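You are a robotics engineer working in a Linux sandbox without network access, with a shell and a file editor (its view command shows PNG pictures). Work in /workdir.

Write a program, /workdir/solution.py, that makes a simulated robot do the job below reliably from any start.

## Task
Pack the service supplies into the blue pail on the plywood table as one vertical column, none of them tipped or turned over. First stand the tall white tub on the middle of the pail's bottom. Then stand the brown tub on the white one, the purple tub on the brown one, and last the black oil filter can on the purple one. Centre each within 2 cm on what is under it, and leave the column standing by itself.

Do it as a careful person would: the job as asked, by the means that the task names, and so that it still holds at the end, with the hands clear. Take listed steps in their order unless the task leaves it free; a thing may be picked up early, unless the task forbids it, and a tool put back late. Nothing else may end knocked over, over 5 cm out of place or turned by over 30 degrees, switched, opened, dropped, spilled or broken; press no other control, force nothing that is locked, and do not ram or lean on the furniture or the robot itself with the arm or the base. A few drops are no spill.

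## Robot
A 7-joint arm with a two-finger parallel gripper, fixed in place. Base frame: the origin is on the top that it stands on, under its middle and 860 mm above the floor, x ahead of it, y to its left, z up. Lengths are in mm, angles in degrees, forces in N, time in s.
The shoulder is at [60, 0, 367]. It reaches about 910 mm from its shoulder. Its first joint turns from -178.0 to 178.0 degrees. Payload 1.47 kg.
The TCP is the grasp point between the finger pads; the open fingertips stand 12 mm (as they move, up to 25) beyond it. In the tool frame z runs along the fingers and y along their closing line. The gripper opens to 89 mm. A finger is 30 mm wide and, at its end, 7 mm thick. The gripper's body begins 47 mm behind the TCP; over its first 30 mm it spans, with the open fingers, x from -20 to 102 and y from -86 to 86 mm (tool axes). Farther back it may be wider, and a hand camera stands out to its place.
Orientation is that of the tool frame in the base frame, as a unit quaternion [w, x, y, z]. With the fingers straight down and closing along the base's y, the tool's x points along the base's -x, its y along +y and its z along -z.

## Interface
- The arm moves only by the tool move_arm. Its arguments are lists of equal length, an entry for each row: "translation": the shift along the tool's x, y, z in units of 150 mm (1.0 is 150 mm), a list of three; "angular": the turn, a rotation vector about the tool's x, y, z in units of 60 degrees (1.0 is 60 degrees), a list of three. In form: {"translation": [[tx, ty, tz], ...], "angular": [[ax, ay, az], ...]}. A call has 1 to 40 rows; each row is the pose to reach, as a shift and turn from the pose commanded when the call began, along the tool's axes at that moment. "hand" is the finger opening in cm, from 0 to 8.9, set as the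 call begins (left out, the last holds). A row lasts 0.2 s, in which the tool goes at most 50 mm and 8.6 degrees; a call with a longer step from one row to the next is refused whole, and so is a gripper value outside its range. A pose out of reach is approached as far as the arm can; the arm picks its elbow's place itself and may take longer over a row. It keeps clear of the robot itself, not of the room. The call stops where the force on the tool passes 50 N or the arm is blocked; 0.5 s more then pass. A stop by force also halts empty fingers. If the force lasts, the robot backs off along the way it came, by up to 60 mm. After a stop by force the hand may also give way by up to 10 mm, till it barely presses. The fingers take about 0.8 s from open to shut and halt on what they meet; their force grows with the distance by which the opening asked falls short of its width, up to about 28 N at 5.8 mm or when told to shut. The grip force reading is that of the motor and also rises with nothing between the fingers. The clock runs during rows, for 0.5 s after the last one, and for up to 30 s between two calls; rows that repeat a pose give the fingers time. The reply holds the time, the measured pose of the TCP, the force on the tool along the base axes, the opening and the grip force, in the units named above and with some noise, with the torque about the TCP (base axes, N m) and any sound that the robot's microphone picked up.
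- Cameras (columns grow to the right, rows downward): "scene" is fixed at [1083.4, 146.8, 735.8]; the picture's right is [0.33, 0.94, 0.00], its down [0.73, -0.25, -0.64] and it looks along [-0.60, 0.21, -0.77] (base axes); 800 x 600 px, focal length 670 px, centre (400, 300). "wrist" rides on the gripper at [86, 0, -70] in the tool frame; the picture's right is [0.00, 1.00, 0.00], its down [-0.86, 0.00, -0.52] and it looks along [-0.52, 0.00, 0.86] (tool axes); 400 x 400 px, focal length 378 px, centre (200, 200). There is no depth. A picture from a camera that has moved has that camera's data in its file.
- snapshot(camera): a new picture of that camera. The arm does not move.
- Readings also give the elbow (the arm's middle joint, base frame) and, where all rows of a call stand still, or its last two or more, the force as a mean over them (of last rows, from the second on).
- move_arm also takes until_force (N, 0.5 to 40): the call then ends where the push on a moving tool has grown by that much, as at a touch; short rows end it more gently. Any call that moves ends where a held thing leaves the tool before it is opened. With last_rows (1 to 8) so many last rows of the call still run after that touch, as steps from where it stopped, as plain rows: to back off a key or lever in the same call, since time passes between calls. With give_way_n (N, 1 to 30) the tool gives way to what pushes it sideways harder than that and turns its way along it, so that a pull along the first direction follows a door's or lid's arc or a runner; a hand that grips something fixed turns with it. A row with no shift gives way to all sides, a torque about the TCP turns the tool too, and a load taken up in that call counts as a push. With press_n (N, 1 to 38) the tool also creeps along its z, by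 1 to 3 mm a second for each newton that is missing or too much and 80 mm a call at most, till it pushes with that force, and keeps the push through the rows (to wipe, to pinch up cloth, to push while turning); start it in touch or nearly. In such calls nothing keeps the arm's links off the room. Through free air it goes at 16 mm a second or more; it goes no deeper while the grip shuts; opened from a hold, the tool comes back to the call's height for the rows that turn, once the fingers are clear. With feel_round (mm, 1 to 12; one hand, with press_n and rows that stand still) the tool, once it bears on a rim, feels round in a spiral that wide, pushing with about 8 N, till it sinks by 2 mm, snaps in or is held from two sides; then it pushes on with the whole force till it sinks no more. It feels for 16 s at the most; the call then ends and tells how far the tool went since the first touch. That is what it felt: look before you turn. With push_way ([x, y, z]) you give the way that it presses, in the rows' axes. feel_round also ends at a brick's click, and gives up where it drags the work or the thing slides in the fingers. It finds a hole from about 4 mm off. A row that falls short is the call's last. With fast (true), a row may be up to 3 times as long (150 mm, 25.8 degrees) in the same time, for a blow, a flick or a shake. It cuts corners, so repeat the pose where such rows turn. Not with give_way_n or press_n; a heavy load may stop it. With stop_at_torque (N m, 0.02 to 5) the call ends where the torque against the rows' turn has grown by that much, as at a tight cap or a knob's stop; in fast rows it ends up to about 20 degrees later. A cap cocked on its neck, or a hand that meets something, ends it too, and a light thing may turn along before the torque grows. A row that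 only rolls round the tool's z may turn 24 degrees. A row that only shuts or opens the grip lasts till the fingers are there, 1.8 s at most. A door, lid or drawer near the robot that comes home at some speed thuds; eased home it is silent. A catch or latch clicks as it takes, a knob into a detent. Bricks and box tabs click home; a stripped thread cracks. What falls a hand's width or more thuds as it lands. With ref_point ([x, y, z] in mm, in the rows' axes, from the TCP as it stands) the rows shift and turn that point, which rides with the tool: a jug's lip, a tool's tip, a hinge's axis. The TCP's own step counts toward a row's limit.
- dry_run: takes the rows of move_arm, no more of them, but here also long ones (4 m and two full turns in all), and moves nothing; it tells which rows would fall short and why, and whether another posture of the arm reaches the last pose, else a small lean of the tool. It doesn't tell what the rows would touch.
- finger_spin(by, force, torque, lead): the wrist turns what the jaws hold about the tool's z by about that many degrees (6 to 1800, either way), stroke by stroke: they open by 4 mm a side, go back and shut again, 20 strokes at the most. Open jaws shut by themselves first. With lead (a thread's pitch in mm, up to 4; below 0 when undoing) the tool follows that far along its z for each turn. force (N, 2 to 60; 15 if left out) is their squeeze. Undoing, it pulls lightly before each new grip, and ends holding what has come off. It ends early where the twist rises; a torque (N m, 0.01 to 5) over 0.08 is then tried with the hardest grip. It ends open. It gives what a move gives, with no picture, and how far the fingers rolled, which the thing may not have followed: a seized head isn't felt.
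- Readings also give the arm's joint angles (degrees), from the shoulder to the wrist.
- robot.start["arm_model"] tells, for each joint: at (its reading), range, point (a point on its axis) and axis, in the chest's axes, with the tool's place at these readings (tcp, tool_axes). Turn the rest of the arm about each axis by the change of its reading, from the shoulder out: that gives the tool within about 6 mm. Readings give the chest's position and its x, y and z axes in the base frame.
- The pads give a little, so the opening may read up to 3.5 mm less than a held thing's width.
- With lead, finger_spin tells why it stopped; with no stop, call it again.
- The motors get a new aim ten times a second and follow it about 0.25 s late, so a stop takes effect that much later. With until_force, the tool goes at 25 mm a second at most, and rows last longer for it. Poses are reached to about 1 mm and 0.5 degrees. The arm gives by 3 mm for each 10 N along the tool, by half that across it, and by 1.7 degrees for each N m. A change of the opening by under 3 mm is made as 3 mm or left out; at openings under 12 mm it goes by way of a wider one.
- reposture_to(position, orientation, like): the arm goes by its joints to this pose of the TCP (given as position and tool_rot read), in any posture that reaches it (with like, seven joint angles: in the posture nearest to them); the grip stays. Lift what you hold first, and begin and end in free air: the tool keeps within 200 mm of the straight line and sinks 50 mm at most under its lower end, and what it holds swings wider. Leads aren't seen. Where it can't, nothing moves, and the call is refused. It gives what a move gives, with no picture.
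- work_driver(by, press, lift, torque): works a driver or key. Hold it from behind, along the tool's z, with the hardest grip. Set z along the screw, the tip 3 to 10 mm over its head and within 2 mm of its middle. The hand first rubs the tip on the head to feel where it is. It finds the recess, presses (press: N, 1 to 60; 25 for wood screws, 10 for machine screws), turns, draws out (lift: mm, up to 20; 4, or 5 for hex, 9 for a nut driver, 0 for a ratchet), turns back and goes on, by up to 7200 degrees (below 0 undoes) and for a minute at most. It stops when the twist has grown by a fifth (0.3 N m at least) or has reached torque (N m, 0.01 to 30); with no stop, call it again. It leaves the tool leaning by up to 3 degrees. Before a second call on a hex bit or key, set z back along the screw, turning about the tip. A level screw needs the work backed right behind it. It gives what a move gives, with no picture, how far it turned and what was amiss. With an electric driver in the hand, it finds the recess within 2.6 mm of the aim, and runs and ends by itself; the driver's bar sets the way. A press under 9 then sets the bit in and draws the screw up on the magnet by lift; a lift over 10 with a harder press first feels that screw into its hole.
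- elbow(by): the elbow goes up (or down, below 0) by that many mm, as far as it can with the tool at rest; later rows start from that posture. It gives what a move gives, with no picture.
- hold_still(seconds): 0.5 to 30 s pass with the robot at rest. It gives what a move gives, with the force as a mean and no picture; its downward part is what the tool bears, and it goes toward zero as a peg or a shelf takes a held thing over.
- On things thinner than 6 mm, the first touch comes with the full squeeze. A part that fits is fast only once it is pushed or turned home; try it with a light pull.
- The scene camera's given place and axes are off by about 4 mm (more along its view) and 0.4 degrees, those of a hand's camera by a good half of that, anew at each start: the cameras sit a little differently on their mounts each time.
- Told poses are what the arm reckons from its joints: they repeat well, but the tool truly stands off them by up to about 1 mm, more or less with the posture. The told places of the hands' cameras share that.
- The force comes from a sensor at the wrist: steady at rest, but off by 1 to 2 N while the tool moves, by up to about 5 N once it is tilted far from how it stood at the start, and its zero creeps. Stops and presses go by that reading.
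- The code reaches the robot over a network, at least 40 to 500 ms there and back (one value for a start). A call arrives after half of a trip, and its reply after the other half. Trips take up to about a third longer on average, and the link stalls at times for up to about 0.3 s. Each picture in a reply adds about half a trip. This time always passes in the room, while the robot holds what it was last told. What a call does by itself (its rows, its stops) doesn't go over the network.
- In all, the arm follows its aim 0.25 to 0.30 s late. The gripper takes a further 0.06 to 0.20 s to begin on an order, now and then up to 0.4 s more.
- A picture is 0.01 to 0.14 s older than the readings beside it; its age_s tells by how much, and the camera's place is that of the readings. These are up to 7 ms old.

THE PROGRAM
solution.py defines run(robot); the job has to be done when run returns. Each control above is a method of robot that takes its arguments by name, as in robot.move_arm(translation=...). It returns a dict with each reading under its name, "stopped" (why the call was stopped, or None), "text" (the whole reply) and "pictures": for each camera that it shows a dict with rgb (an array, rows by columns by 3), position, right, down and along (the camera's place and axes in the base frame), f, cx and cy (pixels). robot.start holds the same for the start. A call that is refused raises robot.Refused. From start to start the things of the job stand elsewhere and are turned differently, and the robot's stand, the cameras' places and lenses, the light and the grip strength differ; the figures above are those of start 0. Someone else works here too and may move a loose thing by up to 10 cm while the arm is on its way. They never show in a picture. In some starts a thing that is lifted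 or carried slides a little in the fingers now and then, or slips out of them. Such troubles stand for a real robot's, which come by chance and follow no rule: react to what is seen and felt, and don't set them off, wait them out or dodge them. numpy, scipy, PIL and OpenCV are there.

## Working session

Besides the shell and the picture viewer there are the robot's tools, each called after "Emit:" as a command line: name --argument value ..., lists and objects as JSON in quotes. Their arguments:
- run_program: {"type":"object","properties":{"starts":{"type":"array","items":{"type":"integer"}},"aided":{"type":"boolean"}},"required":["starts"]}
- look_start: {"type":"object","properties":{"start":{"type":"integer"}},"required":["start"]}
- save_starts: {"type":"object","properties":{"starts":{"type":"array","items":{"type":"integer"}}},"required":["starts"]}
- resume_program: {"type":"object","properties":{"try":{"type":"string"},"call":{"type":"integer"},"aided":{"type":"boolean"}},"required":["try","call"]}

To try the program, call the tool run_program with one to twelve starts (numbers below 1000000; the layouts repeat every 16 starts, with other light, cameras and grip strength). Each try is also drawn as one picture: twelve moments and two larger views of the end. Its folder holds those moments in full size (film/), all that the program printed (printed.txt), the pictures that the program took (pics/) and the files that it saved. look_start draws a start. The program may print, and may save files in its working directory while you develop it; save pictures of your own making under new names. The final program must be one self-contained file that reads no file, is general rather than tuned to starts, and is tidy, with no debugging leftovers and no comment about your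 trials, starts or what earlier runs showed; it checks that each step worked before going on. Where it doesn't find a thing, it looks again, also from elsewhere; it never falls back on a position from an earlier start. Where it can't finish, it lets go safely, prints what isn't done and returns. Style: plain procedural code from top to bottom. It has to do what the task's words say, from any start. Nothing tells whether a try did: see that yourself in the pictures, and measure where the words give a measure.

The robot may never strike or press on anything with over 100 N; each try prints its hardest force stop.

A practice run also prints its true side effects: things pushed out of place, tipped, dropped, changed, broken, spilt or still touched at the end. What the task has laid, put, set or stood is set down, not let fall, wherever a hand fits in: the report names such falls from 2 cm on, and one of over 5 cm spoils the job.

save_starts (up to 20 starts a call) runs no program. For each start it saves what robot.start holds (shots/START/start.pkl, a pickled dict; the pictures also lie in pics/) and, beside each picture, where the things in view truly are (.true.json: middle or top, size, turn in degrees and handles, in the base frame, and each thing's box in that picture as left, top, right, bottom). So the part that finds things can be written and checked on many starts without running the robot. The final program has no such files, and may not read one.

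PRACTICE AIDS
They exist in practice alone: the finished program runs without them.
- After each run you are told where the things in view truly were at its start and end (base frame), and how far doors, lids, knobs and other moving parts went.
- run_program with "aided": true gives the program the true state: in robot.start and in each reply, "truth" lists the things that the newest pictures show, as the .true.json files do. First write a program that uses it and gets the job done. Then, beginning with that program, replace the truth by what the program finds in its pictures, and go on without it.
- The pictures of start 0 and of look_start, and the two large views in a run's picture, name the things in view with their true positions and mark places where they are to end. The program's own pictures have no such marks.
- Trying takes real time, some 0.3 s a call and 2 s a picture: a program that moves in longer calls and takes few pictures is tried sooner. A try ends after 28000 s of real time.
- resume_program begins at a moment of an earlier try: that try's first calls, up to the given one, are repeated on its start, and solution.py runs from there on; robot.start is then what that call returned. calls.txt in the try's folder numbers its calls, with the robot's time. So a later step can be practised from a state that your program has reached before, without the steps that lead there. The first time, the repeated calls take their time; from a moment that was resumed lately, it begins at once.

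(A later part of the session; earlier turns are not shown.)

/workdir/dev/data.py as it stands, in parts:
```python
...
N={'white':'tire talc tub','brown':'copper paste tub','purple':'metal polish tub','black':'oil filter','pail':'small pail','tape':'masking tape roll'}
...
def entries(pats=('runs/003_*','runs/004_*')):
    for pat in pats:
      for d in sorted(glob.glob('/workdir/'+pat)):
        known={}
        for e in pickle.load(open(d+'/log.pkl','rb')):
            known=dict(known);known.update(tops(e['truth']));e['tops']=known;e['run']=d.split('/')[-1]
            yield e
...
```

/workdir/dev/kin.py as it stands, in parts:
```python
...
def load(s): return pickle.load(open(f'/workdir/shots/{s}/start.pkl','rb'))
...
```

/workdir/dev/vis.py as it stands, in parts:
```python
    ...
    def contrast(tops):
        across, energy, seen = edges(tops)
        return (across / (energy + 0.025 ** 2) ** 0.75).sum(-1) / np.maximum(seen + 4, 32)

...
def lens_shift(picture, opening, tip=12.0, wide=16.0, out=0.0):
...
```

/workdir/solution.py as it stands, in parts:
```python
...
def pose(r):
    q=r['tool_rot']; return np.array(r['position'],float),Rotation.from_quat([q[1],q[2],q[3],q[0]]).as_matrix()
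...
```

```bash
cd /workdir/dev; python3 t1.py; cat plan0.py | head -60; cat sheet.py; cat brief.py
```

```text
bad 003_start0 carry white white [ 43. -24.   1.] 0.01
none 003_start0 carry white pail
bad 003_start0 carry brown brown [16. 13.  3.] 0.69
bad 003_start0 carry brown pail [7. 2. 3.] 0.77
bad 003_start0 lower brown brown [19. -1.  0.] 0.68
bad 003_start0 carry purple purple [20.  7. -3.] 0.68
none 003_start0 carry purple pail
bad 003_start0 lower purple purple [22.  8. -3.] 0.7
bad 003_start0 check purple pail [3. 7. 4.] 0.76
bad 003_start0 carry black black [16.  6.  0.] 0.56
none 003_start0 carry black pail
bad 003_start0 lower black black [16.  7.  1.] 0.57
bad 003_start0 check black pail [11. 10.  7.] 0.65
none 004_start1 carry white white
none 004_start1 carry white pail
bad 004_start1 lower white white [15.  6. -4.] 0.55
bad 004_start1 carry brown brown [16. 14.  4.] 0.71
bad 004_start1 lower brown brown [17. -3.  4.] 0.63
bad 004_start1 carry purple purple [19.  9. -3.] 0.72
none 004_start1 carry purple pail
bad 004_start1 lower purple purple [19.  9.  1.] 0.78
bad 004_start1 carry black black [15.  9.  1.] 0.61
none 004_start1 carry black pail
bad 004_start1 lower black black [15.  8.  1.] 0.62
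bad 004_start1 check black pail [7. 8. 0.] 0.64
none 004_start10 carry white white
none 004_start10 carry white pail
bad 004_start10 lower white white [21.  0.  2.] 0.66
bad 004_start10 check white pail [-1.  9.  4.] 0.84
bad 004_start10 carry brown brown [13. 14.  4.] 0.74
bad 004_start10 carry brown pail [7. 9. 1.] 0.82
bad 004_start10 lower brown brown [14. 14.  4.] 0.78
bad 004_start10 carry purple purple [21.  8. -4.] 0.71
none 004_start10 carry purple pail
bad 004_start10 lower purple purple [21.  8. -1.] 0.75
bad 004_start10 check purple pail [ 9.  9. -1.] 0.8
bad 004_start10 carry black black [17.  7.  1.] 0.63
none 004_start10 carry black pail
bad 004_start10 lower black black [20.  7.  3.] 0.6
none 004_start11 carry white pail
bad 004_start11 carry brown brown [ 5. 18.  4.] 0.81
bad 004_start11 carry brown pail [-1. 10. -2.] 0.8
bad 004_start11 lower brown brown [-4. 16.  3.] 0.7
bad 004_start11 pre purple purple [-18.  23.  -6.] 0.55
bad 004_start11 carry purple purple [ 8. 21. -1.] 0.72
none 004_start11 carry purple pail
bad 004_start11 lower purple purple [ 8. 22. -3.] 0.7
bad 004_start11 check purple pail [-1.  7.  7.] 0.76
bad 004_start11 carry black black [ 6. 16. -3.] 0.68
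none 004_start11 carry black pail
bad 004_start11 lower black black [ 6. 16.  0.] 0.66
bad 004_start11 check black pail [ 2. 11.  3.] 0.7
bad 004_start12 overview white [ 1.  6. -6.] 0.91
none 004_start12 carry white white
none 004_start12 carry white pail
bad 004_start12 lower white white [21. -1. -0.] 0.6
bad 004_start12 carry brown brown [17. 15.  1.] 0.71
bad 004_start12 lower brown brown [18. 16.  3.] 0.71
bad 004_start12 check brown pail [4. 9. 6.] 0.82
bad 004_start12 carry purple purple [15.  8. -2.] 0.72
none 004_start12 carry purple pail
bad 004_start12 lower purple purple [16.  9. -0.] 0.71
bad 004_start12 check purple pail [ 8. 10.  3.] 0.78
bad 004_start12 carry black black [14.  7.  3.] 0.69
none 004_start12 carry black pail
bad 004_start12 lower black black [15.  8.  3.] 0.72
bad 004_start12 check black pail [ 2. 10.  8.] 0.64
none 004_start2 carry white white
none 004_start2 carry white pail
bad 004_start2 check white pail [ 6. 11.  4.] 0.77
bad 004_start2 carry brown brown [18. -1.  0.] 0.68
bad 004_start2 lower brown brown [19. -1.  0.] 0.64
bad 004_start2 check brown pail [7. 8. 3.] 0.76
bad 004_start2 carry purple purple [20.  9. -3.] 0.72
none 004_start2 carry purple pail
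bad 004_start2 lower purple purple [21.  9. -0.] 0.75
bad 004_start2 check purple pail [4. 9. 7.] 0.76
bad 004_start2 carry black black [16.  8. -1.] 0.63
none 004_start2 carry black pail
bad 004_start2 lower black black [16.  9.  2.] 0.6
bad 004_start2 check black pail [16. 12.  3.] 0.66
bad 004_start3 pail pail [-7. 10. -3.] 0.79
bad 004_start3 carry white white [ 42. -35.  -4.] -0.09
none 004_start3 carry white pail
bad 004_start3 lower white white [22.  4.  2.] 0.63
bad 004_start3 carry brown brown [20. 10.  4.] 0.81
bad 004_start3 carry brown pail [6. 7. 3.] 0.81
bad 004_start3 lower brown brown [13. 14.  3.] 0.71
bad 004_start3 check brown pail [5. 9. 3.] 0.74
bad 004_start3 carry purple purple [20. 10.  2.] 0.7
none 004_start3 carry purple pail
bad 004_start3 lower purple purple [21.  9.  2.] 0.68
bad 004_start3 carry black black [15.  8.  2.] 0.58
none 004_start3 carry black pail
bad 004_start3 lower black black [15.  7.  1.] 0.58
none 004_start4 carry white white
none 004_start4 carry white pail
bad 004_start4 lower white white [21.  1.  3.] 0.66
bad 004_start4 check white pail [-1.  6.  4.] 0.8
bad 004_start4 carry brown brown [ 9.  7. -0.] 0.73
bad 004_start4 carry brown pail [9. 4. 3.] 0.68
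bad 004_start4 lower brown brown [11. -1.  2.] 0.69
bad 004_start4 carry purple purple [19.  9. -3.] 0.69
none 004_start4 carry purple pail
bad 004_start4 lower purple purple [21.  9. -4.] 0.68
bad 004_start4 check purple pail [9. 9. 2.] 0.73
bad 004_start4 carry black black [15.  6.  3.] 0.64
none 004_start4 carry black pail
bad 004_start4 lower black black [16.  7.  3.] 0.69
bad 004_start4 check black pail [2. 6. 0.] 0.63
none 004_start5 carry white pail
bad 004_start5 carry brown brown [11.  8.  4.] 0.79
bad 004_start5 carry brown pail [9. 1. 4.] 0.73
bad 004_start5 lower brown brown [ 6. 13.  2.] 0.58
bad 004_start5 carry purple purple [10.  5. -4.] 0.76
none 004_start5 carry purple pail
bad 004_start5 lower purple purple [11.  5. -3.] 0.76
bad 004_start5 check purple pail [5. 7. 7.] 0.74
bad 004_start5 carry black black [ 8.  3. -4.] 0.73
none 004_start5 carry black pail
bad 004_start5 lower black black [10.  4. -4.] 0.69
none 004_start6 carry white white
none 004_start6 carry white pail
bad 004_start6 lower white white [22.  3. -1.] 0.63
bad 004_start6 carry brown brown [17.  9.  4.] 0.8
bad 004_start6 carry brown pail [ 7.  9. -1.] 0.78
bad 004_start6 lower brown brown [10. 13.  4.] 0.68
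bad 004_start6 check brown pail [6. 8. 3.] 0.78
bad 004_start6 carry purple purple [19.  8. -1.] 0.72
none 004_start6 carry purple pail
bad 004_start6 lower purple purple [20.  9.  0.] 0.72
bad 004_start6 check purple pail [4. 7. 7.] 0.76
bad 004_start6 carry black black [16.  8.  3.] 0.61
none 004_start6 carry black pail
bad 004_start6 lower black black [16.  8.  3.] 0.58
bad 004_start7 overview purple [ 3. -3. -8.] 0.86
none 004_start7 down white white
none 004_start7 carry white white
none 004_start7 carry white pail
bad 004_start7 carry brown brown [17. 11.  2.] 0.74
bad 004_start7 carry brown pail [ 7. -3.  4.] 0.78
bad 004_start7 lower brown brown [18. 11.  4.] 0.73
bad 004_start7 carry purple purple [20.  5. -3.] 0.73
none 004_start7 carry purple pail
bad 004_start7 lower purple purple [21.  7. -3.] 0.73
bad 004_start7 check purple pail [ 6. -1.  4.] 0.74
bad 004_start7 down black black [ 1. -3. -4.] 0.9
bad 004_start7 carry black black [19.  6.  2.] 0.58
none 004_start7 carry black pail
bad 004_start7 lower black black [17.  4. -0.] 0.65
bad 004_start7 check black pail [ 7.  4. -1.] 0.66
none 004_start8 down white white
bad 004_start8 carry white white [ 37. -29.   1.] -0.26
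none 004_start8 carry white pail
bad 004_start8 lower white white [23. -0. -1.] 0.69
bad 004_start8 carry brown brown [17.  5.  4.] 0.84
bad 004_start8 carry brown pail [ 8. -2.  3.] 0.77
bad 004_start8 lower brown brown [10. 12.  3.] 0.69
bad 004_start8 check brown pail [4. 6. 1.] 0.76
bad 004_start8 carry purple purple [20.  6. -4.] 0.71
none 004_start8 carry purple pail
bad 004_start8 lower purple purple [21.  6. -3.] 0.75
bad 004_start8 check purple pail [6. 6. 2.] 0.78
bad 004_start8 carry black black [16.  5. -0.] 0.6
none 004_start8 carry black pail
bad 004_start8 lower black black [17.  5.  1.] 0.6
bad 004_start8 check black pail [18. 10. -3.] 0.67
none 004_start9 carry white white
none 004_start9 carry white pail
bad 004_start9 check white pail [-2.  7.  4.] 0.83
bad 004_start9 carry brown brown [19. 14.  2.] 0.7
bad 004_start9 carry brown pail [6. 8. 3.] 0.7
bad 004_start9 lower brown brown [20. 17.  2.] 0.66
bad 004_start9 carry purple purple [21. 10.  2.] 0.63
none 004_start9 carry purple pail
bad 004_start9 lower purple purple [22. 12.  2.] 0.65
bad 004_start9 check purple pail [8. 6. 5.] 0.77
bad 004_start9 carry black black [17.  7. -0.] 0.58
none 004_start9 carry black pail
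bad 004_start9 lower black black [18.  8.  2.] 0.59
bad 004_start9 check black pail [9. 7. 8.] 0.68
black  check     13 score 0.77-0.80 share 0.96 rough 0.065 err 2.2/5.0 dz -3.6+-2.8
black  down      12 score 0.72-0.87 share 0.93 rough 0.095 err 2.4/4.6 dz -1.3+-2.3
black  look      13 score 0.88-0.89 share 0.96 rough 0.055 err 2.4/4.4 dz -12.1+-1.8
black  overview  13 score 0.83-0.88 share 0.97 rough 0.061 err 2.7/5.2 dz -15.5+-4.4
black  pre       13 score 0.85-0.88 share 0.93 rough 0.068 err 2.5/5.8 dz -4.6+-2.2
black  up        13 score 0.77-0.83 share 0.94 rough 0.071 err 2.2/5.5 dz -5.7+-1.6
brown  check     13 score 0.86-0.89 share 1.00 rough 0.020 err 1.9/4.0 dz 1.0+-2.5
brown  down      15 score 0.64-0.71 share 1.00 rough 0.059 err 2.7/4.9 dz -2.5+-1.8
brown  look      15 score 0.84-0.85 share 1.00 rough 0.019 err 2.4/4.9 dz -5.1+-3.0
brown  overview  13 score 0.74-0.81 share 1.00 rough 0.027 err 3.0/5.3 dz -5.7+-9.5
brown  pre       15 score 0.82-0.86 share 1.00 rough 0.020 err 2.4/4.6 dz -2.0+-2.7
brown  up        13 score 0.90-0.92 share 1.00 rough 0.022 err 2.2/5.1 dz 0.0+-2.4
pail   carry      3 score 0.71-0.78 share 0.73 rough 0.069 err 4.6/5.4 dz 2.4+-0.6
pail   check     23 score 0.63-0.79 share 0.71 rough 0.079 err 3.6/5.9 dz 2.1+-2.1
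pail   pail      12 score 0.83-0.87 share 1.00 rough 0.066 err 2.5/5.3 dz 4.0+-1.6
purple check     13 score 0.79-0.85 share 1.00 rough 0.015 err 2.0/4.6 dz 1.4+-2.2
purple down      15 score 0.70-0.76 share 1.00 rough 0.054 err 2.4/5.0 dz -3.5+-0.4
purple look      15 score 0.89-0.90 share 1.00 rough 0.015 err 2.0/4.2 dz -3.6+-2.6
purple overview  12 score 0.83-0.86 share 1.00 rough 0.018 err 2.2/4.6 dz -5.7+-7.9
purple pre       14 score 0.89-0.90 share 1.00 rough 0.016 err 2.2/5.1 dz -2.1+-2.4
purple up        13 score 0.86-0.88 share 1.00 rough 0.020 err 2.3/4.6 dz -1.8+-2.3
white  carry      2 score 0.57-0.60 share 0.72 rough 0.054 err 2.8/4.9 dz -1.9+-2.0
white  check     13 score 0.92-0.92 share 1.00 rough 0.007 err 2.1/4.3 dz 1.9+-2.6
white  down      12 score 0.67-0.76 share 0.70 rough 0.057 err 2.1/4.0 dz -2.2+-1.7
white  look      14 score 0.91-0.92 share 1.00 rough 0.007 err 2.2/4.6 dz -0.6+-2.5
white  lower      6 score 0.49-0.54 share 0.77 rough 0.053 err 1.8/3.2 dz -2.6+-1.3
white  overview  12 score 0.86-0.89 share 1.00 rough 0.009 err 2.3/4.9 dz -3.9+-5.1
white  pre       14 score 0.90-0.91 share 1.00 rough 0.016 err 2.4/5.4 dz -1.2+-2.5
white  up        13 score 0.91-0.92 share 1.00 rough 0.017 err 2.4/4.9 dz 0.2+-2.5
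19.318532943725586
import sys; sys.path.insert(0,'/workdir/dev')
import numpy as np
from truth import truth
S=np.array([60,0,367.])
def tool(yaw,tilt):
    c,s=np.cos(np.radians(tilt)),np.sin(np.radians(tilt))
    e=np.array([np.cos(np.radians(yaw)),np.sin(np.radians(yaw)),0]);u=np.array([0,0,1.])
    z=s*e-c*u;x=c*e+s*u
    return np.column_stack([x,np.cross(z,x),z])
def stretch(p,R):
    v=S-(p-247*R[:,2]);a=v@R[:,2]
    return np.hypot(a,np.linalg.norm(v-a*R[:,2])-76)
def box(x,y,z,st=8):
    g=[np.linspace(a,b,int(np.ceil((b-a)/st))+1) for a,b in (x,y,z)]
    return np.stack(np.meshgrid(*g),-1).reshape(-1,3)
F=np.vstack([box((-16,16),(40,52),(-26,19)),box((-10,10),(52,59),(-26,12)),box((-14,14),(45,64),(-45,-26)),box((-8,8),(60,77),(-55,-36)),box((-7,7),(60,87),(-80,-50))])
F=np.vstack([F,F*[1,-1,1]])
B=np.vstack([box((-21,30),(-52,52),(-80,-47)),box((-32,36),(-52,52),(-150,-80),14),box((-55,-32),(-15,15),(-120,-82)),box((-38,38),(-38,38),(-200,-150),19),box((-125,40),(-50,50),(-280,-200),25)])
H=np.vstack([F,B])
def clear(P,obs):
    out=1e9
    for x,y,r,top in obs:
        a=np.hypot(P[:,0]-x,P[:,1]-y)-r;b=P[:,2]-top
        d=np.where((a>0)&(b>0),np.hypot(a,b),np.maximum(a,b))
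        out=min(out,d.min())
    return out
Hh=dict(white=133,brown=73,purple=63,black=71);Rr=dict(white=37,brown=37,purple=37,black=34)
if __name__=='__main__':
  LIM=float(sys.argv[1])
  for s in range(16):
    T=truth(s);level=-56
    left=['white','brown','purple','black'];line=f'{s:2d} '
    tape={5:(666,694),11:(0,900),15:(920,-30)}.get(s,(631,659))
    for n in list(left):
        left.remove(n);d=18
        obs=[(*T[k],Rr[k],-60+Hh[k]) for k in left]+[(*T['pail'],93,65),(*tape,48,-12)]
        p=np.array([*T[n],-60+Hh[n]-d]);q=np.array([*T['pail'],level+Hh[n]-d]);level+=Hh[n]
        az=np.degrees(np.arctan2(p[1],p[0]-60));azq=np.degrees(np.arctan2(q[1],q[0]-60))
        best=(-99,)
        for tilt in range(10,61,5):
            Rq=tool(azq,tilt)
            sq=max(stretch(q,Rq),stretch(q+[0,0,40],Rq))
            if sq>LIM: continue
            for dy in range(-70,71,5):
                R=tool(az+dy,tilt)
                if stretch(p,R)>LIM: continue
                c=clear(p+H@R.T,obs);own=clear(p+B@R.T,[(*T[n],Rr[n],-60+Hh[n])])
                sc=min(c,20)-.02*abs(dy)-.03*tilt
                if sc>best[0]: best=(sc,c,own,tilt,dy,stretch(p,R),sq)
        line+=f'| {n} '+(' '.join('%.0f'%v for v in best[1:]) or 'NONE').ljust(26)
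    print(line)
import pickle,sys,numpy as np,cv2
log=pickle.load(open(sys.argv[1]+'/log.pkl','rb'))
pat=sys.argv[2] if len(sys.argv)>2 else ''
T=[]
for e in log:
    if e['cam']!='wrist' or pat not in e['tag']: continue
    im=cv2.resize(e['pic']['rgb'],(260,260),interpolation=cv2.INTER_AREA);cv2.putText(im,e['tag'],(4,14),0,.5,(0,255,0),1);T.append(im)
n=7
while len(T)%n: T.append(T[0]*0)
cv2.imwrite('/tmp/g.png',np.vstack([np.hstack(T[i:i+n]) for i in range(0,len(T),n)])[...,::-1])
import re,sys
for l in open(sys.argv[1]):
    l=l.rstrip()
    l=re.sub(r'\[[-\d. ,]*\] \[\]$','',l); l=re.sub(r'err \[.*?\] \S+ st \d+ ','',l)
    print(l[:210])
```

View /workdir/start0/pics/000_scene.png

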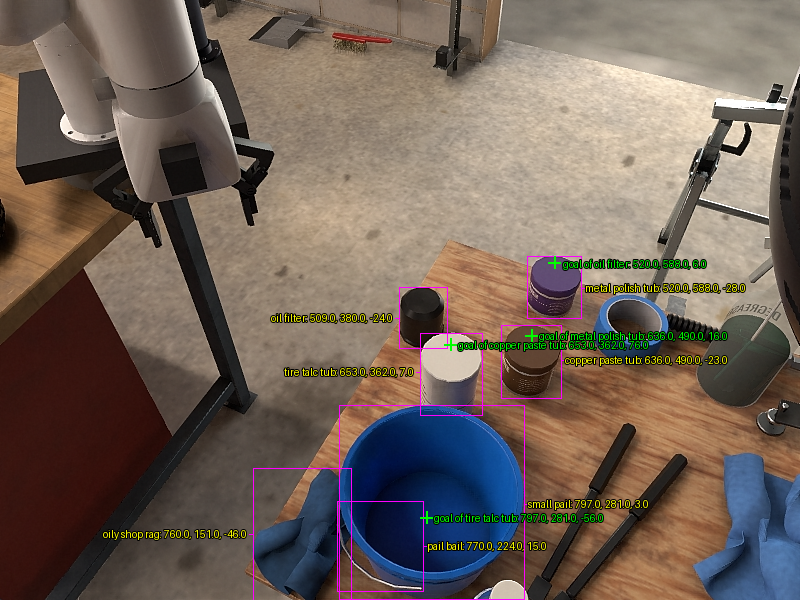

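```bash
cd /workdir; python3 dev/sheet.py runs/004_start4 ""; python3 -c "
from PIL import Image; print(Image.open('/tmp/g.png').size)"
```

```text
(1820, 2080)
```

View /tmp/g.png

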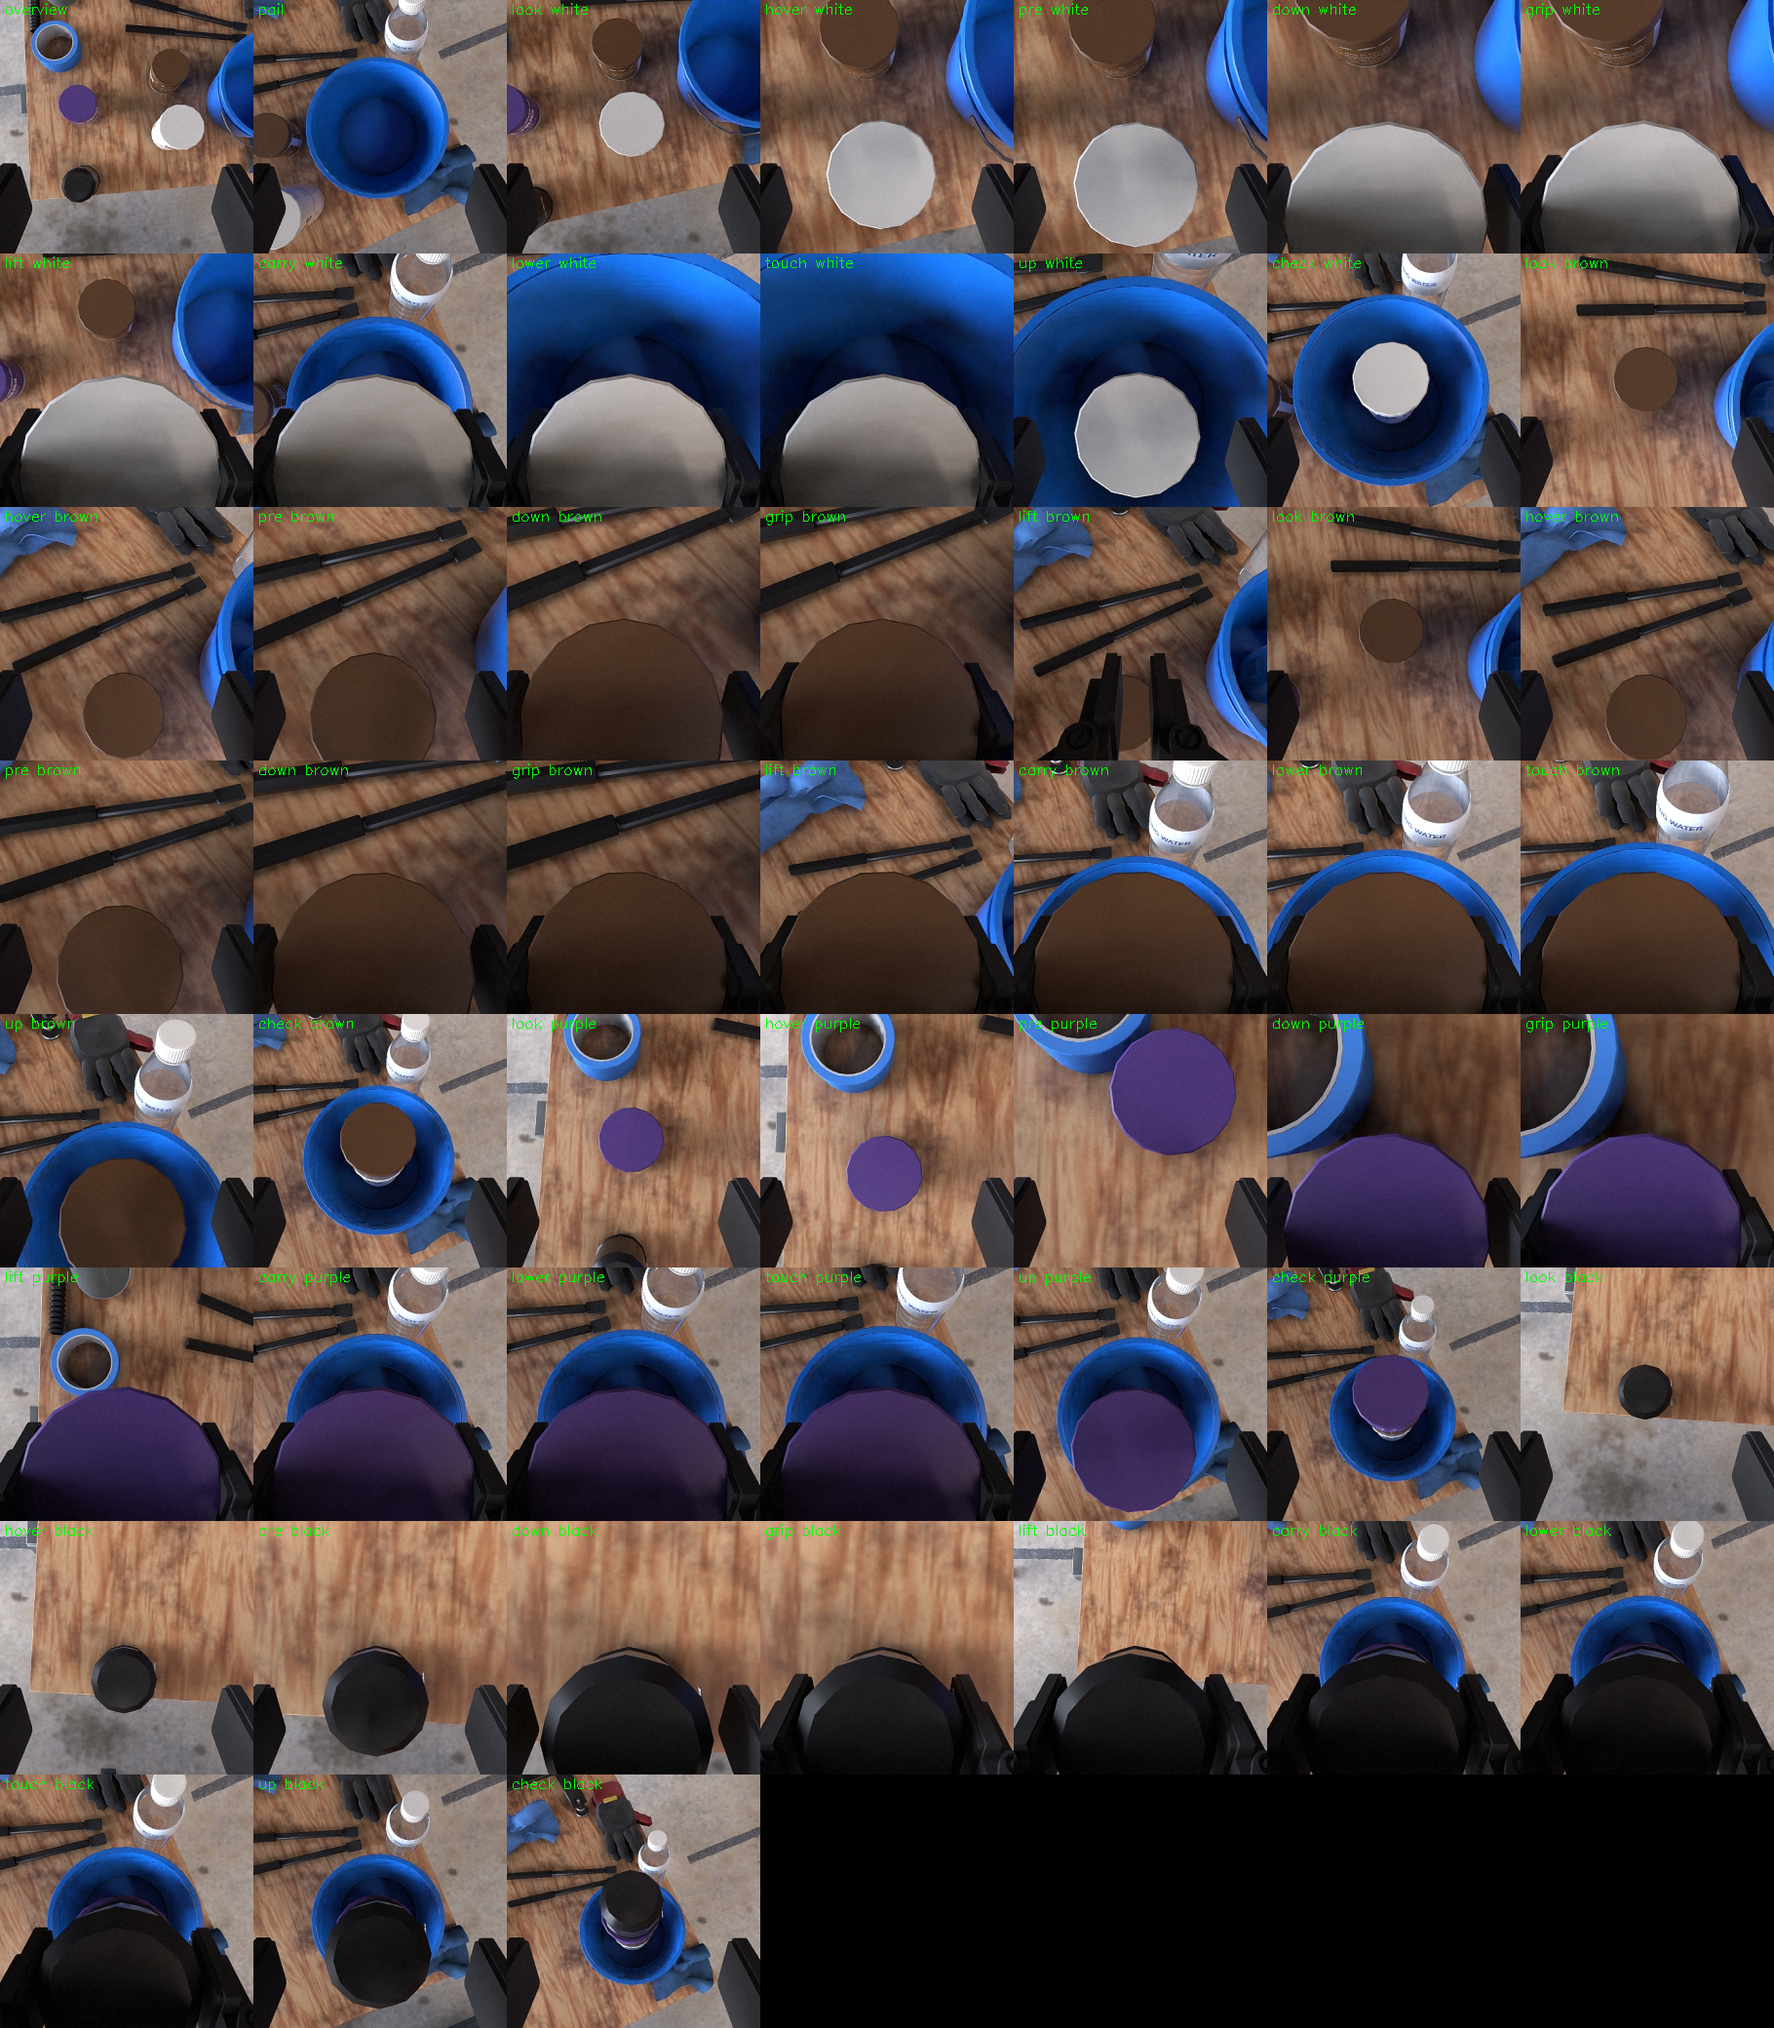

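```bash
cd /workdir; grep -hE "touch|rest|held|close" runs/004_start4/printed.txt | python3 dev/brief.py /dev/stdin | head -24; ls runs/004_start4; sed -n 1,6p runs/004_start4/calls.txt | cut -c1-250; python3 - <<'E'
import json,glob
for s in (0,5,11,15):
    t=json.load(open(f'shots/{s}/pics/000_scene.true.json'));t=t['things'] if isinstance(t,dict) else t
    print(s,[(x['name'],[round(v) for v in x.get('centre',x.get('top'))[:2]],x.get('foot_top_z')) for x in t])
E
```

```text
 19.9 close None [-0.28, -0.06, 0.15] 72.3 27.8 [0.03, -0.03, -0.01]
 23.5 held None [-0.38, -0.01, -3.59] 72.3 27.8 [0.0, -0.05, -0.01]
 30.2 touch stopped in row 9: the force on the tool changed by as much as was asked; the commanded pose now lies on the row's line, as far along as the tool got [0.0, 0.3, -2.1] 72.3 27.3 
 31.4 rest None [-0.05, 0.21, -2.28] 72.3 27.8 [-0.04, -0.02, 0.0]
 49.4 close None [-0.44, -0.26, 1.28] 73.6 28.0 [-0.07, -0.01, 0.01]
 51.7 lift stopped in row 6: the held thing left the tool; the commanded pose is now the measured one [-0.3, -0.7, 0.2] 14.4 2.2 [63.7, 70.0, -41.2, 74.5, 16.8, 4.8, 35.2] ['heard']
stopped in row 6: the held thing left the tool; the commanded pose is now the measured one 53.3 held None [-0.24, -0.3, 0.19] 0.0 21.9 [0.02, -0.01, 0.02]
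 67.5 close None [-0.65, -0.07, 0.34] 73.0 28.1 [0.0, -0.04, 0.0]
 71.1 held None [-0.47, -0.02, -2.14] 73.0 27.8 [0.01, -0.06, -0.01]
 77.3 touch stopped in row 10: the force on the tool changed by as much as was asked; the commanded pose now lies on the row's line, as far along as the tool got [0.0, 0.1, -0.1] 73.0 27.5 
 78.6 rest None [-0.02, 0.03, 0.02] 73.0 27.5 [-0.06, -0.1, -0.02]
 97.2 close None [-0.81, 0.14, 0.27] 72.0 27.6 [-0.03, -0.08, -0.05]
101.6 held None [-0.6, 0.24, -1.91] 72.0 27.8 [-0.02, -0.09, -0.05]
108.8 touch stopped in row 11: the force on the tool changed by as much as was asked; the commanded pose now lies on the row's line, as far along as the tool got [-0.4, 0.0, 0.5] 72.0 27.7 
110.1 rest None [-0.02, 0.02, 0.21] 72.0 28.2 [0.04, -0.1, -0.02]
129.6 close None [-0.63, 0.25, -0.11] 66.6 28.2 [0.02, -0.08, -0.05]
134.2 held None [-0.39, 0.42, -2.33] 66.6 27.0 [-0.03, -0.08, -0.04]
141.6 touch stopped in row 9: the force on the tool changed by as much as was asked; the commanded pose now lies on the row's line, as far along as the tool got [-0.3, -0.2, -1.0] 66.6 27.2 
143.0 rest None [-0.46, -0.11, -1.46] 66.6 27.0 [0.06, -0.05, -0.02]
calls.txt
film
film.png
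log.pkl
pics
printed.txt
solution.py
1 3.5 s reposture_to
2 3.6 s snapshot
3 5.2 s move_arm
4 5.3 s snapshot
5 7.8 s move_arm
6 7.9 s snapshot
0 [('tire talc tub', [653, 362], [-60.0, 73.0]), ('blue pail', [797, 281], None), ('copper paste tub', [636, 490], [-60.0, 13.0]), ('metal polish tub', [520, 588], [-60.0, 3.0]), ('oil filter', [509, 380], [-60.0, 11.0]), ('pail bail', [770, 224], None), ('oily shop rag', [760, 151], None), ('small pail', [797, 281], [-60.0, 65.0])]
5 [('tire talc tub', [645, 334], [-60.0, 73.0]), ('blue pail', [832, 316], None), ('copper paste tub', [704, 484], [-60.0, 13.0]), ('metal polish tub', [567, 593], [-60.0, 3.0]), ('oil filter', [559, 432], [-60.0, 11.0])]
11 [('tire talc tub', [142, 640], [-60.0, 73.0]), ('blue pail', [365, 762], None), ('copper paste tub', [176, 787], [-60.0, 13.0]), ('metal polish tub', [-12, 788], [-60.0, 3.0]), ('oil filter', [-2, 648], [-60.0, 11.0]), ('pail bail', [386, 702], None)]
15 [('tire talc tub', [714, -200], [-60.0, 73.0]), ('blue pail', [762, -365], None), ('copper paste tub', [834, -222], [-60.0, 13.0]), ('metal polish tub', [800, -63], [-60.0, 3.0]), ('oil filter', [689, -52], [-60.0, 11.0])]
```

```bash
cd /workdir; cp solution.py dev/aided0.py; cat > dev/core.py <<'E'
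"""Stack three tubs and an oil filter can as one column in the blue pail.

Lengths are in mm, angles in degrees and forces in N. A thing's "top" is the
middle of its upper face in the base frame.
"""
import cv2
import numpy as np
from scipy.spatial.transform import Rotation

WHITE, BROWN, PURPLE, FILTER = ORDER = ["white tub", "brown tub", "purple tub", "oil filter can"]
PAIL, TAPE = "blue pail", "tape roll"

HEIGHT = {WHITE: 133, BROWN: 73, PURPLE: 63, FILTER: 71, PAIL: 125, TAPE: 46}
RADIUS = {WHITE: 37, BROWN: 37, PURPLE: 37, FILTER: 34, PAIL: 93, TAPE: 48}
GRIP_DEPTH = {WHITE: 18, BROWN: 18, PURPLE: 18, FILTER: 24}
PAIL_FLOOR = 4
# What a thing shows to a camera: an outline around rings (radius, depth under
# the top), and its colour between two radii of its top.
RINGS = {WHITE: [(36.5, 0)], BROWN: [(36.5, 0)], PURPLE: [(36.5, 0)],
         FILTER: [(25, 0), (31.5, 10), (33, 68)],
         PAIL: [(91, 1), (68, 125)], TAPE: [(47.5, 0), (47.5, 46)]}
COLOURED = {WHITE: (0, 31), BROWN: (0, 31), PURPLE: (0, 31), FILTER: (0, 26),
            PAIL: (70, 86), TAPE: (41, 45)}

UP = np.array([0.0, 0.0, 1.0])
SHOULDER = np.array([60.0, 0.0, 367.0])
OPEN, SHUT = 8.9, 0.0
# The wrist camera in the tool frame, and the tilt at which it looks straight down.
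LENS = {"position": np.array([86.0, 0.0, -70.0]), "right": np.array([0.0, 1.0, 0.0]),
        "down": np.array([-0.855, 0.0, -0.519]), "along": np.array([-0.519, 0.0, 0.855])}
PLUMB_TILT = 31
# The open hand as boxes (x, y and z ranges) in the tool frame, mirrored in y.
HAND_BOXES = [((-16, 16), (43, 52), (-26, 14)), ((-10, 10), (52, 59), (-26, 12)),
              ((-14, 14), (45, 64), (-45, -26)), ((-8, 8), (60, 77), (-55, -36)),
              ((-7, 7), (60, 87), (-80, -50)), ((-21, 30), (0, 52), (-80, -47)),
              ((-32, 36), (0, 52), (-150, -80)), ((-55, -32), (0, 15), (-120, -82)),
              ((-38, 38), (0, 38), (-200, -150)), ((-125, 40), (0, 50), (-280, -200))]

ANGLES = np.linspace(0, 2 * np.pi, 64, endpoint=False)
NORMALS = np.column_stack([np.cos(ANGLES), np.sin(ANGLES)])


# ---------------------------------------------------------------- geometry

def gap(a, b):
    """The level distance between two points."""
    return np.hypot(a[0] - b[0], a[1] - b[1])


def at_height(point, z):
    return np.array([point[0], point[1], z], float)


def heading(yaw):
    return np.array([np.cos(np.radians(yaw)), np.sin(np.radians(yaw)), 0.0])


def bearing(point):
    """The yaw of a point as seen from the shoulder."""
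    return np.degrees(np.arctan2(point[1] - SHOULDER[1], point[0] - SHOULDER[0]))


def tool_axes(yaw, tilt):
    """Fingers down and tilted toward yaw, closing level, with the camera on top."""
    cos, sin = np.cos(np.radians(tilt)), np.sin(np.radians(tilt))
    x, z = cos * heading(yaw) + sin * UP, sin * heading(yaw) - cos * UP
    return np.column_stack([x, np.cross(z, x), z])


def spare_reach(position, axes):
    """How much farther the arm could stretch its wrist at this pose."""
    arm = position - 247 * axes[:, 2] - SHOULDER
    along = arm @ axes[:, 2]
    return 646 - np.hypot(along, np.linalg.norm(arm - along * axes[:, 2]) - 76)


def hand_points():
    boxes = []
    for box in HAND_BOXES:
        spacing = 8 if box[2][0] >= -120 else 18
        ticks = [np.linspace(low, high, int((high - low) / spacing) + 2) for low, high in box]
        boxes.append(np.stack(np.meshgrid(*ticks), -1).reshape(-1, 3))
    half = np.vstack(boxes)
    return np.vstack([half, half * (1, -1, 1)])


def clearance(points, tops):
    """The least distance of the points from the things with these tops."""
    walls = []
    for name, top in tops.items():
        walls.append((top, 80 if name == PAIL else -np.inf, RADIUS[name]))
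        if name == PAIL:
            walls.append((top - 10 * UP, 80, RADIUS[name] + 6))  # the bail and its lugs
    least = np.inf
    for top, inner, outer in walls:
        radius = gap(points.T, top)
        beside, above = np.maximum(inner - radius, radius - outer), points[:, 2] - top[2]
        distance = np.where((beside > 0) & (above > 0), np.hypot(beside, above), np.maximum(beside, above))
        least = min(least, distance.min())
    return least


# ---------------------------------------------------------------- pictures

def project(camera, points):
    offset = points - camera["position"]
    scale = camera["f"] / np.maximum(offset @ camera["along"], 1.0)
    return (np.float32(camera["cx"] - 0.5 + scale * (offset @ camera["right"])),
            np.float32(camera["cy"] - 0.5 + scale * (offset @ camera["down"])))


def blank_out(picture, points):
    """Mark the part of the picture behind these points as hidden."""
    pixels = np.column_stack(project(picture, points)).astype(np.int32)
    cv2.fillConvexPoly(picture["clear"], cv2.convexHull(pixels), 0)


def top_view(picture, middle, half, pitch):
    """The picture redrawn on the level plane through middle, and where it is not hidden."""
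    ticks = np.arange(-half, half + pitch / 2, pitch)
    x, y = np.meshgrid(middle[0] + ticks, middle[1] + ticks)
    u, v = project(picture, np.dstack([x, y, np.full_like(x, middle[2])]))
    blur = max(0.7, 0.8 * pitch * picture["f"] / np.linalg.norm(middle - picture["position"]))
    rgb = cv2.GaussianBlur(np.float32(picture["rgb"]), (0, 0), blur)
    return (cv2.remap(rgb, u, v, cv2.INTER_LINEAR, borderMode=cv2.BORDER_REPLICATE),
            np.float32(cv2.remap(picture["clear"], u, v, cv2.INTER_NEAREST)))


def has_colour(name, view, brightness):
    red, green, blue = np.moveaxis(view + 4, -1, 0)
    warm, cool, light = np.log(red / green), np.log(blue / green), green / brightness
    if name == WHITE:
        return (np.abs(warm - 0.05) < 0.2) & (np.abs(cool + 0.04) < 0.2) & (light > 0.35)
    if name == BROWN:
        return (warm > 0.1) & (cool < 0.05) & (warm - cool > 0.3) & (light < 1.2)
    if name == PURPLE:
        return (warm > 0.0) & (cool > 0.2)
    if name == FILTER:
        return (np.abs(warm - 0.08) < 0.25) & (np.abs(cool + 0.03) < 0.25) & (light < 0.8)
    return (warm < -0.25) & (cool > 0.15)


def edge_field(image):
    """Relative colour gradients in double-angle form, their energy, and a layer of ones."""
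    level = cv2.GaussianBlur(image, (0, 0), 6) + 12
    gx, gy = (np.atleast_3d(cv2.Sobel(image, -1, *order, scale=1 / 8) / level) for order in ((1, 0), (0, 1)))
    layers = [(gx * gx - gy * gy).sum(-1), 2 * (gx * gy).sum(-1), (gx * gx + gy * gy).sum(-1)]
    return np.dstack(layers + [np.ones_like(layers[0])])


def edge_match(field, u, v, normal_angles):
    """How well edges run along each row of points: as a share (up to 1), and by contrast."""
    a, b, energy, seen = np.moveaxis(cv2.remap(field, u, v, cv2.INTER_LINEAR), -1, 0)
    across = a * np.cos(2 * normal_angles) + b * np.sin(2 * normal_angles)
    energy = energy + 0.022 ** 2
    count = np.maximum(seen.sum(-1) + 4, len(normal_angles) / 2)
    return (across / energy).sum(-1) / count, (across / energy ** 0.75).sum(-1) / count


def outlines(name, tops, eye, level):
    """Where the outlines of things with these tops appear on the plane at level."""
    rings = []
    for radius, depth in RINGS[name]:
        scale = (eye[2] - level) / (eye[2] - tops[:, 2] + depth)
        rings.append(eye[:2] + scale[:, None, None] * (tops[:, None, :2] - eye[:2] + radius * NORMALS))
    rings = np.array(rings)
    outermost = (rings * NORMALS).sum(-1).argmax(0)
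    return np.take_along_axis(rings, outermost[None, ..., None], 0)[0]


def fit(picture, name, near, span, pitch=1.0, free_height=False):
    """The likeliest top of the thing within span of near, and how well it matches."""
    eye = picture["position"]
    half = pitch * np.ceil((span + RADIUS[name] + 40) / pitch)
    view, clear = top_view(picture, near, half, pitch)
    coloured = np.float32(has_colour(name, view, np.percentile(picture["rgb"][..., 1], 70) + 4))
    blue = name in (PAIL, TAPE)
    field = edge_field(cv2.GaussianBlur(100 * coloured + 50, (0, 0), 1.2) if blue else view) * clear[..., None]

    def match(tops):
        pixels = np.float32((outlines(name, tops, eye, near[2]) - near[:2] + half) / pitch)
        return edge_match(field, pixels[..., 0], pixels[..., 1], ANGLES)

    inner, outer = COLOURED[name]
    radius = pitch * np.hypot(*(np.indices([2 * int(outer / pitch) + 1] * 2) - int(outer / pitch)))
    patch = np.float32((radius >= inner) & (radius <= outer))
    seen, colour, texture = (cv2.filter2D(layer * clear, -1, patch / patch.sum(), borderType=cv2.BORDER_CONSTANT)
                             for layer in (clear, coloured, np.sqrt(field[..., 2])))
    rows, columns = np.nonzero((seen > 0.25) & (colour > 0.75 * seen))
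    tops = near + np.column_stack([columns * pitch - half, rows * pitch - half, 0 * rows])
    keep = (gap(tops.T, near) <= span) & ((rows + columns) % 2 == 0)
    if not keep.any():
        return near, 0.0
    tops, rows, columns = tops[keep], rows[keep], columns[keep]
    scores = np.concatenate([match(part)[0] for part in np.array_split(tops, len(tops) // 8000 + 1)])
    k = scores.argmax()
    top = tops[k]
    fit.rough = texture[rows[k], columns[k]] / seen[rows[k], columns[k]]
    sight = (top - eye) / RADIUS[name] / 2 * free_height
    nudges = (np.indices([5, 5, 5]).reshape(3, -1).T - 2) @ np.array([(1, 0, 0), (0, 1, 0), sight])
    for size in (0.8, 0.5, 0.25, 0.12):
        tops = top + size * pitch * nudges
        top = tops[match(tops)[1].argmax()]
    return top, match(top[None])[0][0]
E
cat > dev/t3.py <<'E'
from data import *
import core,time
from core import *
import vis
from scipy.spatial.transform import Rotation as Rot
KEY={'white':WHITE,'brown':BROWN,'purple':PURPLE,'black':FILTER,'pail':PAIL,'tape':TAPE}
SH={}
def prep(e):
    c=dict(e['pic']);m=np.zeros(c['rgb'].shape[:2],np.uint8);m[3:-3,3:-3]=1;c['clear']=m
    if e['cam']=='wrist':
        st=e['state'];q=st['tool_rot'];R=Rot.from_quat([*q[1:],q[0]]).as_matrix();p=np.array(st['position'])
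        if e['run'] not in SH: SH[e['run']]=vis.lens_shift(e['pic'],st['gripper_width'])[0]+[2.6,.2,-2.4]
        w=st['gripper_width']/2
        for s in(1,-1):
            P=np.array([[x,s*y,z] for x in(-18,18) for y in(w-1.5,w+40) for z in(-40,21-(w-37)*.8)])
            blank_out(c,p+P@R.T)
        c['position']=c['position']+R@SH[e['run']]
    return c
if __name__=='__main__':
  S={};t0=time.time();rng=np.random.default_rng(0)
  for e in entries():
    if e['cam']!='wrist': continue
    g=e['tag'].split()[0];c=prep(e)
    if g=='overview': ks=['white','brown','purple','black']
    elif g=='pail': ks=['pail']
    elif g in('look','pre','down','check','up','lower','lift'): ks=[e['tag'].split()[1]]+(['pail'] if e['tag'] in('check white','check brown') else [])
    else: continue
    for k in ks:
        if k not in e['tops']: continue
        p=e['tops'][k]
        span={'overview':200,'look':110,'pail':110,'lower':10,'lift':10}.get(g,30)
        top,sc=fit(c,KEY[k],p+[*rng.uniform(-5,5,2),0],span,1.0,True);ro=getattr(fit,'rough',0)
        fix=fit(c,KEY[k],p+[*rng.uniform(-5,5,2),0],span)[0]
        err=np.linalg.norm(fix-p)
        if err>4 or sc<.1: print('bad',e['run'],e['tag'],k,np.round(fix-p),round(sc,2))
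        else: S.setdefault((k,g),[]).append([sc,0,ro,err,top[2]-p[2]])
  for k in sorted(S):
    v=np.array(S[k]);print('%-7s%-9s%3d'%(*k,len(v)),'score %.2f-%.2f rough %.3f err %.1f/%.1f dz %.1f+-%.1f'%(v[:,0].min(),np.median(v[:,0]),v[:,2].max(),v[:,3].mean(),v[:,3].max(),v[:,4].mean(),v[:,4].std()))
  print(time.time()-t0)
E
cd dev; python3 t3.py
```

```text
bad 003_start0 pail pail [7. 7. 0.] 0.37
bad 003_start0 check white pail [8. 7. 0.] 0.36
bad 003_start0 check brown pail [8. 6. 0.] 0.36
bad 003_start0 lift black black [-4. -5.  0.] 0.56
bad 003_start0 lower black black [-5. -2.  0.] 0.5
bad 004_start1 pail pail [-6.  8.  0.] 0.37
bad 004_start1 check white pail [6. 9. 0.] 0.35
bad 004_start1 check brown pail [-7.  5.  0.] 0.37
bad 004_start1 lift black black [-5. -4.  0.] 0.54
bad 004_start1 lower black black [-7. -1.  0.] 0.52
bad 004_start10 pail pail [7. 6. 0.] 0.36
bad 004_start10 check white pail [6. 8. 0.] 0.36
bad 004_start10 check brown pail [4. 8. 0.] 0.38
bad 004_start10 lift purple purple [ 3. -3.  0.] 0.0
bad 004_start10 lift purple purple [5. 2. 0.] 0.0
bad 004_start10 lower black black [-5. -0.  0.] 0.47
bad 004_start11 pail pail [-9.  0.  0.] 0.38
bad 004_start11 check white pail [-0. 10.  0.] 0.36
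bad 004_start11 lower brown brown [-3. 15.  0.] 0.57
bad 004_start11 check brown pail [-8. -0.  0.] 0.38
bad 004_start11 pre purple purple [-12.  26.   0.] 0.56
bad 004_start12 pail pail [7. 8. 0.] 0.36
bad 004_start12 check white pail [8. 8. 0.] 0.34
bad 004_start12 check brown pail [6. 9. 0.] 0.36
bad 004_start12 lower purple purple [14. -2.  0.] 0.6
bad 004_start12 lower black black [-5.  3.  0.] 0.56
bad 004_start2 pail pail [5. 8. 0.] 0.37
bad 004_start2 check white pail [5. 9. 0.] 0.36
bad 004_start2 lift brown brown [-1. -2.  0.] 0.0
bad 004_start2 check brown pail [-7.  7.  0.] 0.38
bad 004_start2 lower purple purple [14.  5.  0.] 0.74
bad 004_start2 lower black black [-6. -1.  0.] 0.48
bad 004_start3 pail pail [-6.  7.  0.] 0.38
bad 004_start3 check white pail [7. 8. 0.] 0.35
bad 004_start3 lower brown brown [11. -5.  0.] 0.71
bad 004_start3 check brown pail [-6.  6.  0.] 0.38
bad 004_start3 lower black black [-7.  1.  0.] 0.47
bad 004_start4 pail pail [-6.  8.  0.] 0.36
bad 004_start4 check white pail [7. 8. 0.] 0.34
bad 004_start4 check brown pail [6. 8. 0.] 0.35
bad 004_start4 lift black black [-7. -0.  0.] 0.67
bad 004_start4 lower black black [-6.  2.  0.] 0.64
bad 004_start5 pail pail [ 5. 11.  0.] 0.34
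bad 004_start5 check white pail [ 7. 11.  0.] 0.34
bad 004_start5 check brown pail [-7.  8.  0.] 0.35
bad 004_start5 lower purple purple [9. 5. 0.] 0.76
bad 004_start6 pail pail [-4.  7.  0.] 0.36
bad 004_start6 check white pail [8. 8. 0.] 0.33
bad 004_start6 lower brown brown [10. 12.  0.] 0.55
bad 004_start6 check brown pail [-5.  6.  0.] 0.36
bad 004_start6 lower black black [-6.  1.  0.] 0.54
bad 004_start7 pail pail [5. 6. 0.] 0.37
bad 004_start7 check white pail [-7.  3.  0.] 0.35
bad 004_start7 check brown pail [4. 6. 0.] 0.37
bad 004_start7 lift black black [-1. -8.  0.] 0.6
bad 004_start7 lower black black [-0. -7.  0.] 0.55
bad 004_start8 pail pail [2. 7. 0.] 0.39
bad 004_start8 check white pail [5. 7. 0.] 0.38
bad 004_start8 check brown pail [4. 6. 0.] 0.37
bad 004_start8 lower purple purple [15.  6.  0.] 0.74
bad 004_start8 lift black black [ 1. -8.  0.] 0.6
bad 004_start9 pail pail [-6.  7.  0.] 0.37
bad 004_start9 check white pail [7. 6. 0.] 0.36
bad 004_start9 check brown pail [3. 8. 0.] 0.39
bad 004_start9 lower black black [-5.  1.  0.] 0.46
black  check     13 score 0.79-0.81 rough 0.063 err 1.1/2.1 dz 4.3+-1.2
black  down      13 score 0.83-0.89 rough 0.089 err 1.1/2.3 dz 1.3+-0.9
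black  lift       8 score 0.49-0.57 rough 0.060 err 1.1/2.1 dz -1.4+-2.7
black  look      13 score 0.88-0.90 rough 0.054 err 1.1/2.0 dz -0.9+-1.6
black  lower      3 score 0.51-0.52 rough 0.076 err 1.9/3.4 dz -2.4+-1.4
black  overview  13 score 0.83-0.88 rough 0.060 err 1.5/2.1 dz -0.7+-3.8
black  pre       13 score 0.87-0.89 rough 0.068 err 0.8/1.6 dz 1.7+-0.8
black  up        13 score 0.80-0.84 rough 0.068 err 0.9/1.9 dz -0.3+-1.2
brown  check     13 score 0.87-0.89 rough 0.020 err 1.2/1.9 dz 1.8+-0.8
brown  down      15 score 0.63-0.73 rough 0.058 err 1.4/3.3 dz -1.9+-1.4
brown  lift      14 score 0.39-0.54 rough 0.057 err 1.2/3.1 dz -3.4+-1.1
brown  look      15 score 0.85-0.86 rough 0.019 err 1.3/2.6 dz -4.7+-1.4
brown  lower     10 score 0.49-0.54 rough 0.057 err 0.9/1.9 dz -2.3+-2.1
brown  overview  13 score 0.75-0.82 rough 0.027 err 2.0/3.5 dz -6.6+-9.4
brown  pre       15 score 0.82-0.87 rough 0.020 err 1.1/2.7 dz -1.9+-1.1
brown  up        13 score 0.90-0.92 rough 0.021 err 0.9/1.3 dz 0.9+-0.6
purple check     13 score 0.79-0.85 rough 0.015 err 1.1/2.0 dz 1.9+-1.1
purple down      15 score 0.66-0.79 rough 0.054 err 1.0/2.9 dz -3.0+-0.9
purple lift      13 score 0.47-0.53 rough 0.054 err 1.3/2.4 dz -3.2+-1.2
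purple look      15 score 0.90-0.90 rough 0.015 err 1.1/2.0 dz -2.9+-1.5
purple lower      9 score 0.47-0.48 rough 0.078 err 0.9/1.4 dz -0.6+-2.0
purple overview  13 score 0.83-0.87 rough 0.018 err 1.9/3.7 dz -5.3+-6.8
purple pre       14 score 0.89-0.90 rough 0.016 err 0.9/1.6 dz -1.2+-0.8
purple up        13 score 0.86-0.89 rough 0.020 err 1.3/2.1 dz -1.0+-1.4
white  check     13 score 0.92-0.92 rough 0.006 err 1.3/2.6 dz 2.5+-0.7
white  down      14 score 0.67-0.78 rough 0.059 err 1.0/1.9 dz -1.9+-1.5
white  lift      14 score 0.45-0.51 rough 0.060 err 1.4/2.4 dz -1.9+-1.9
white  look      14 score 0.91-0.92 rough 0.007 err 1.1/2.1 dz 0.1+-0.6
white  lower     13 score 0.49-0.52 rough 0.055 err 1.0/1.9 dz -2.2+-1.4
white  overview  13 score 0.84-0.89 rough 0.009 err 1.6/3.7 dz -2.9+-4.1
white  pre       14 score 0.90-0.91 rough 0.016 err 1.0/2.2 dz -0.4+-0.5
white  up        13 score 0.92-0.92 rough 0.017 err 1.1/2.1 dz 1.0+-0.4
35.13861322402954
```

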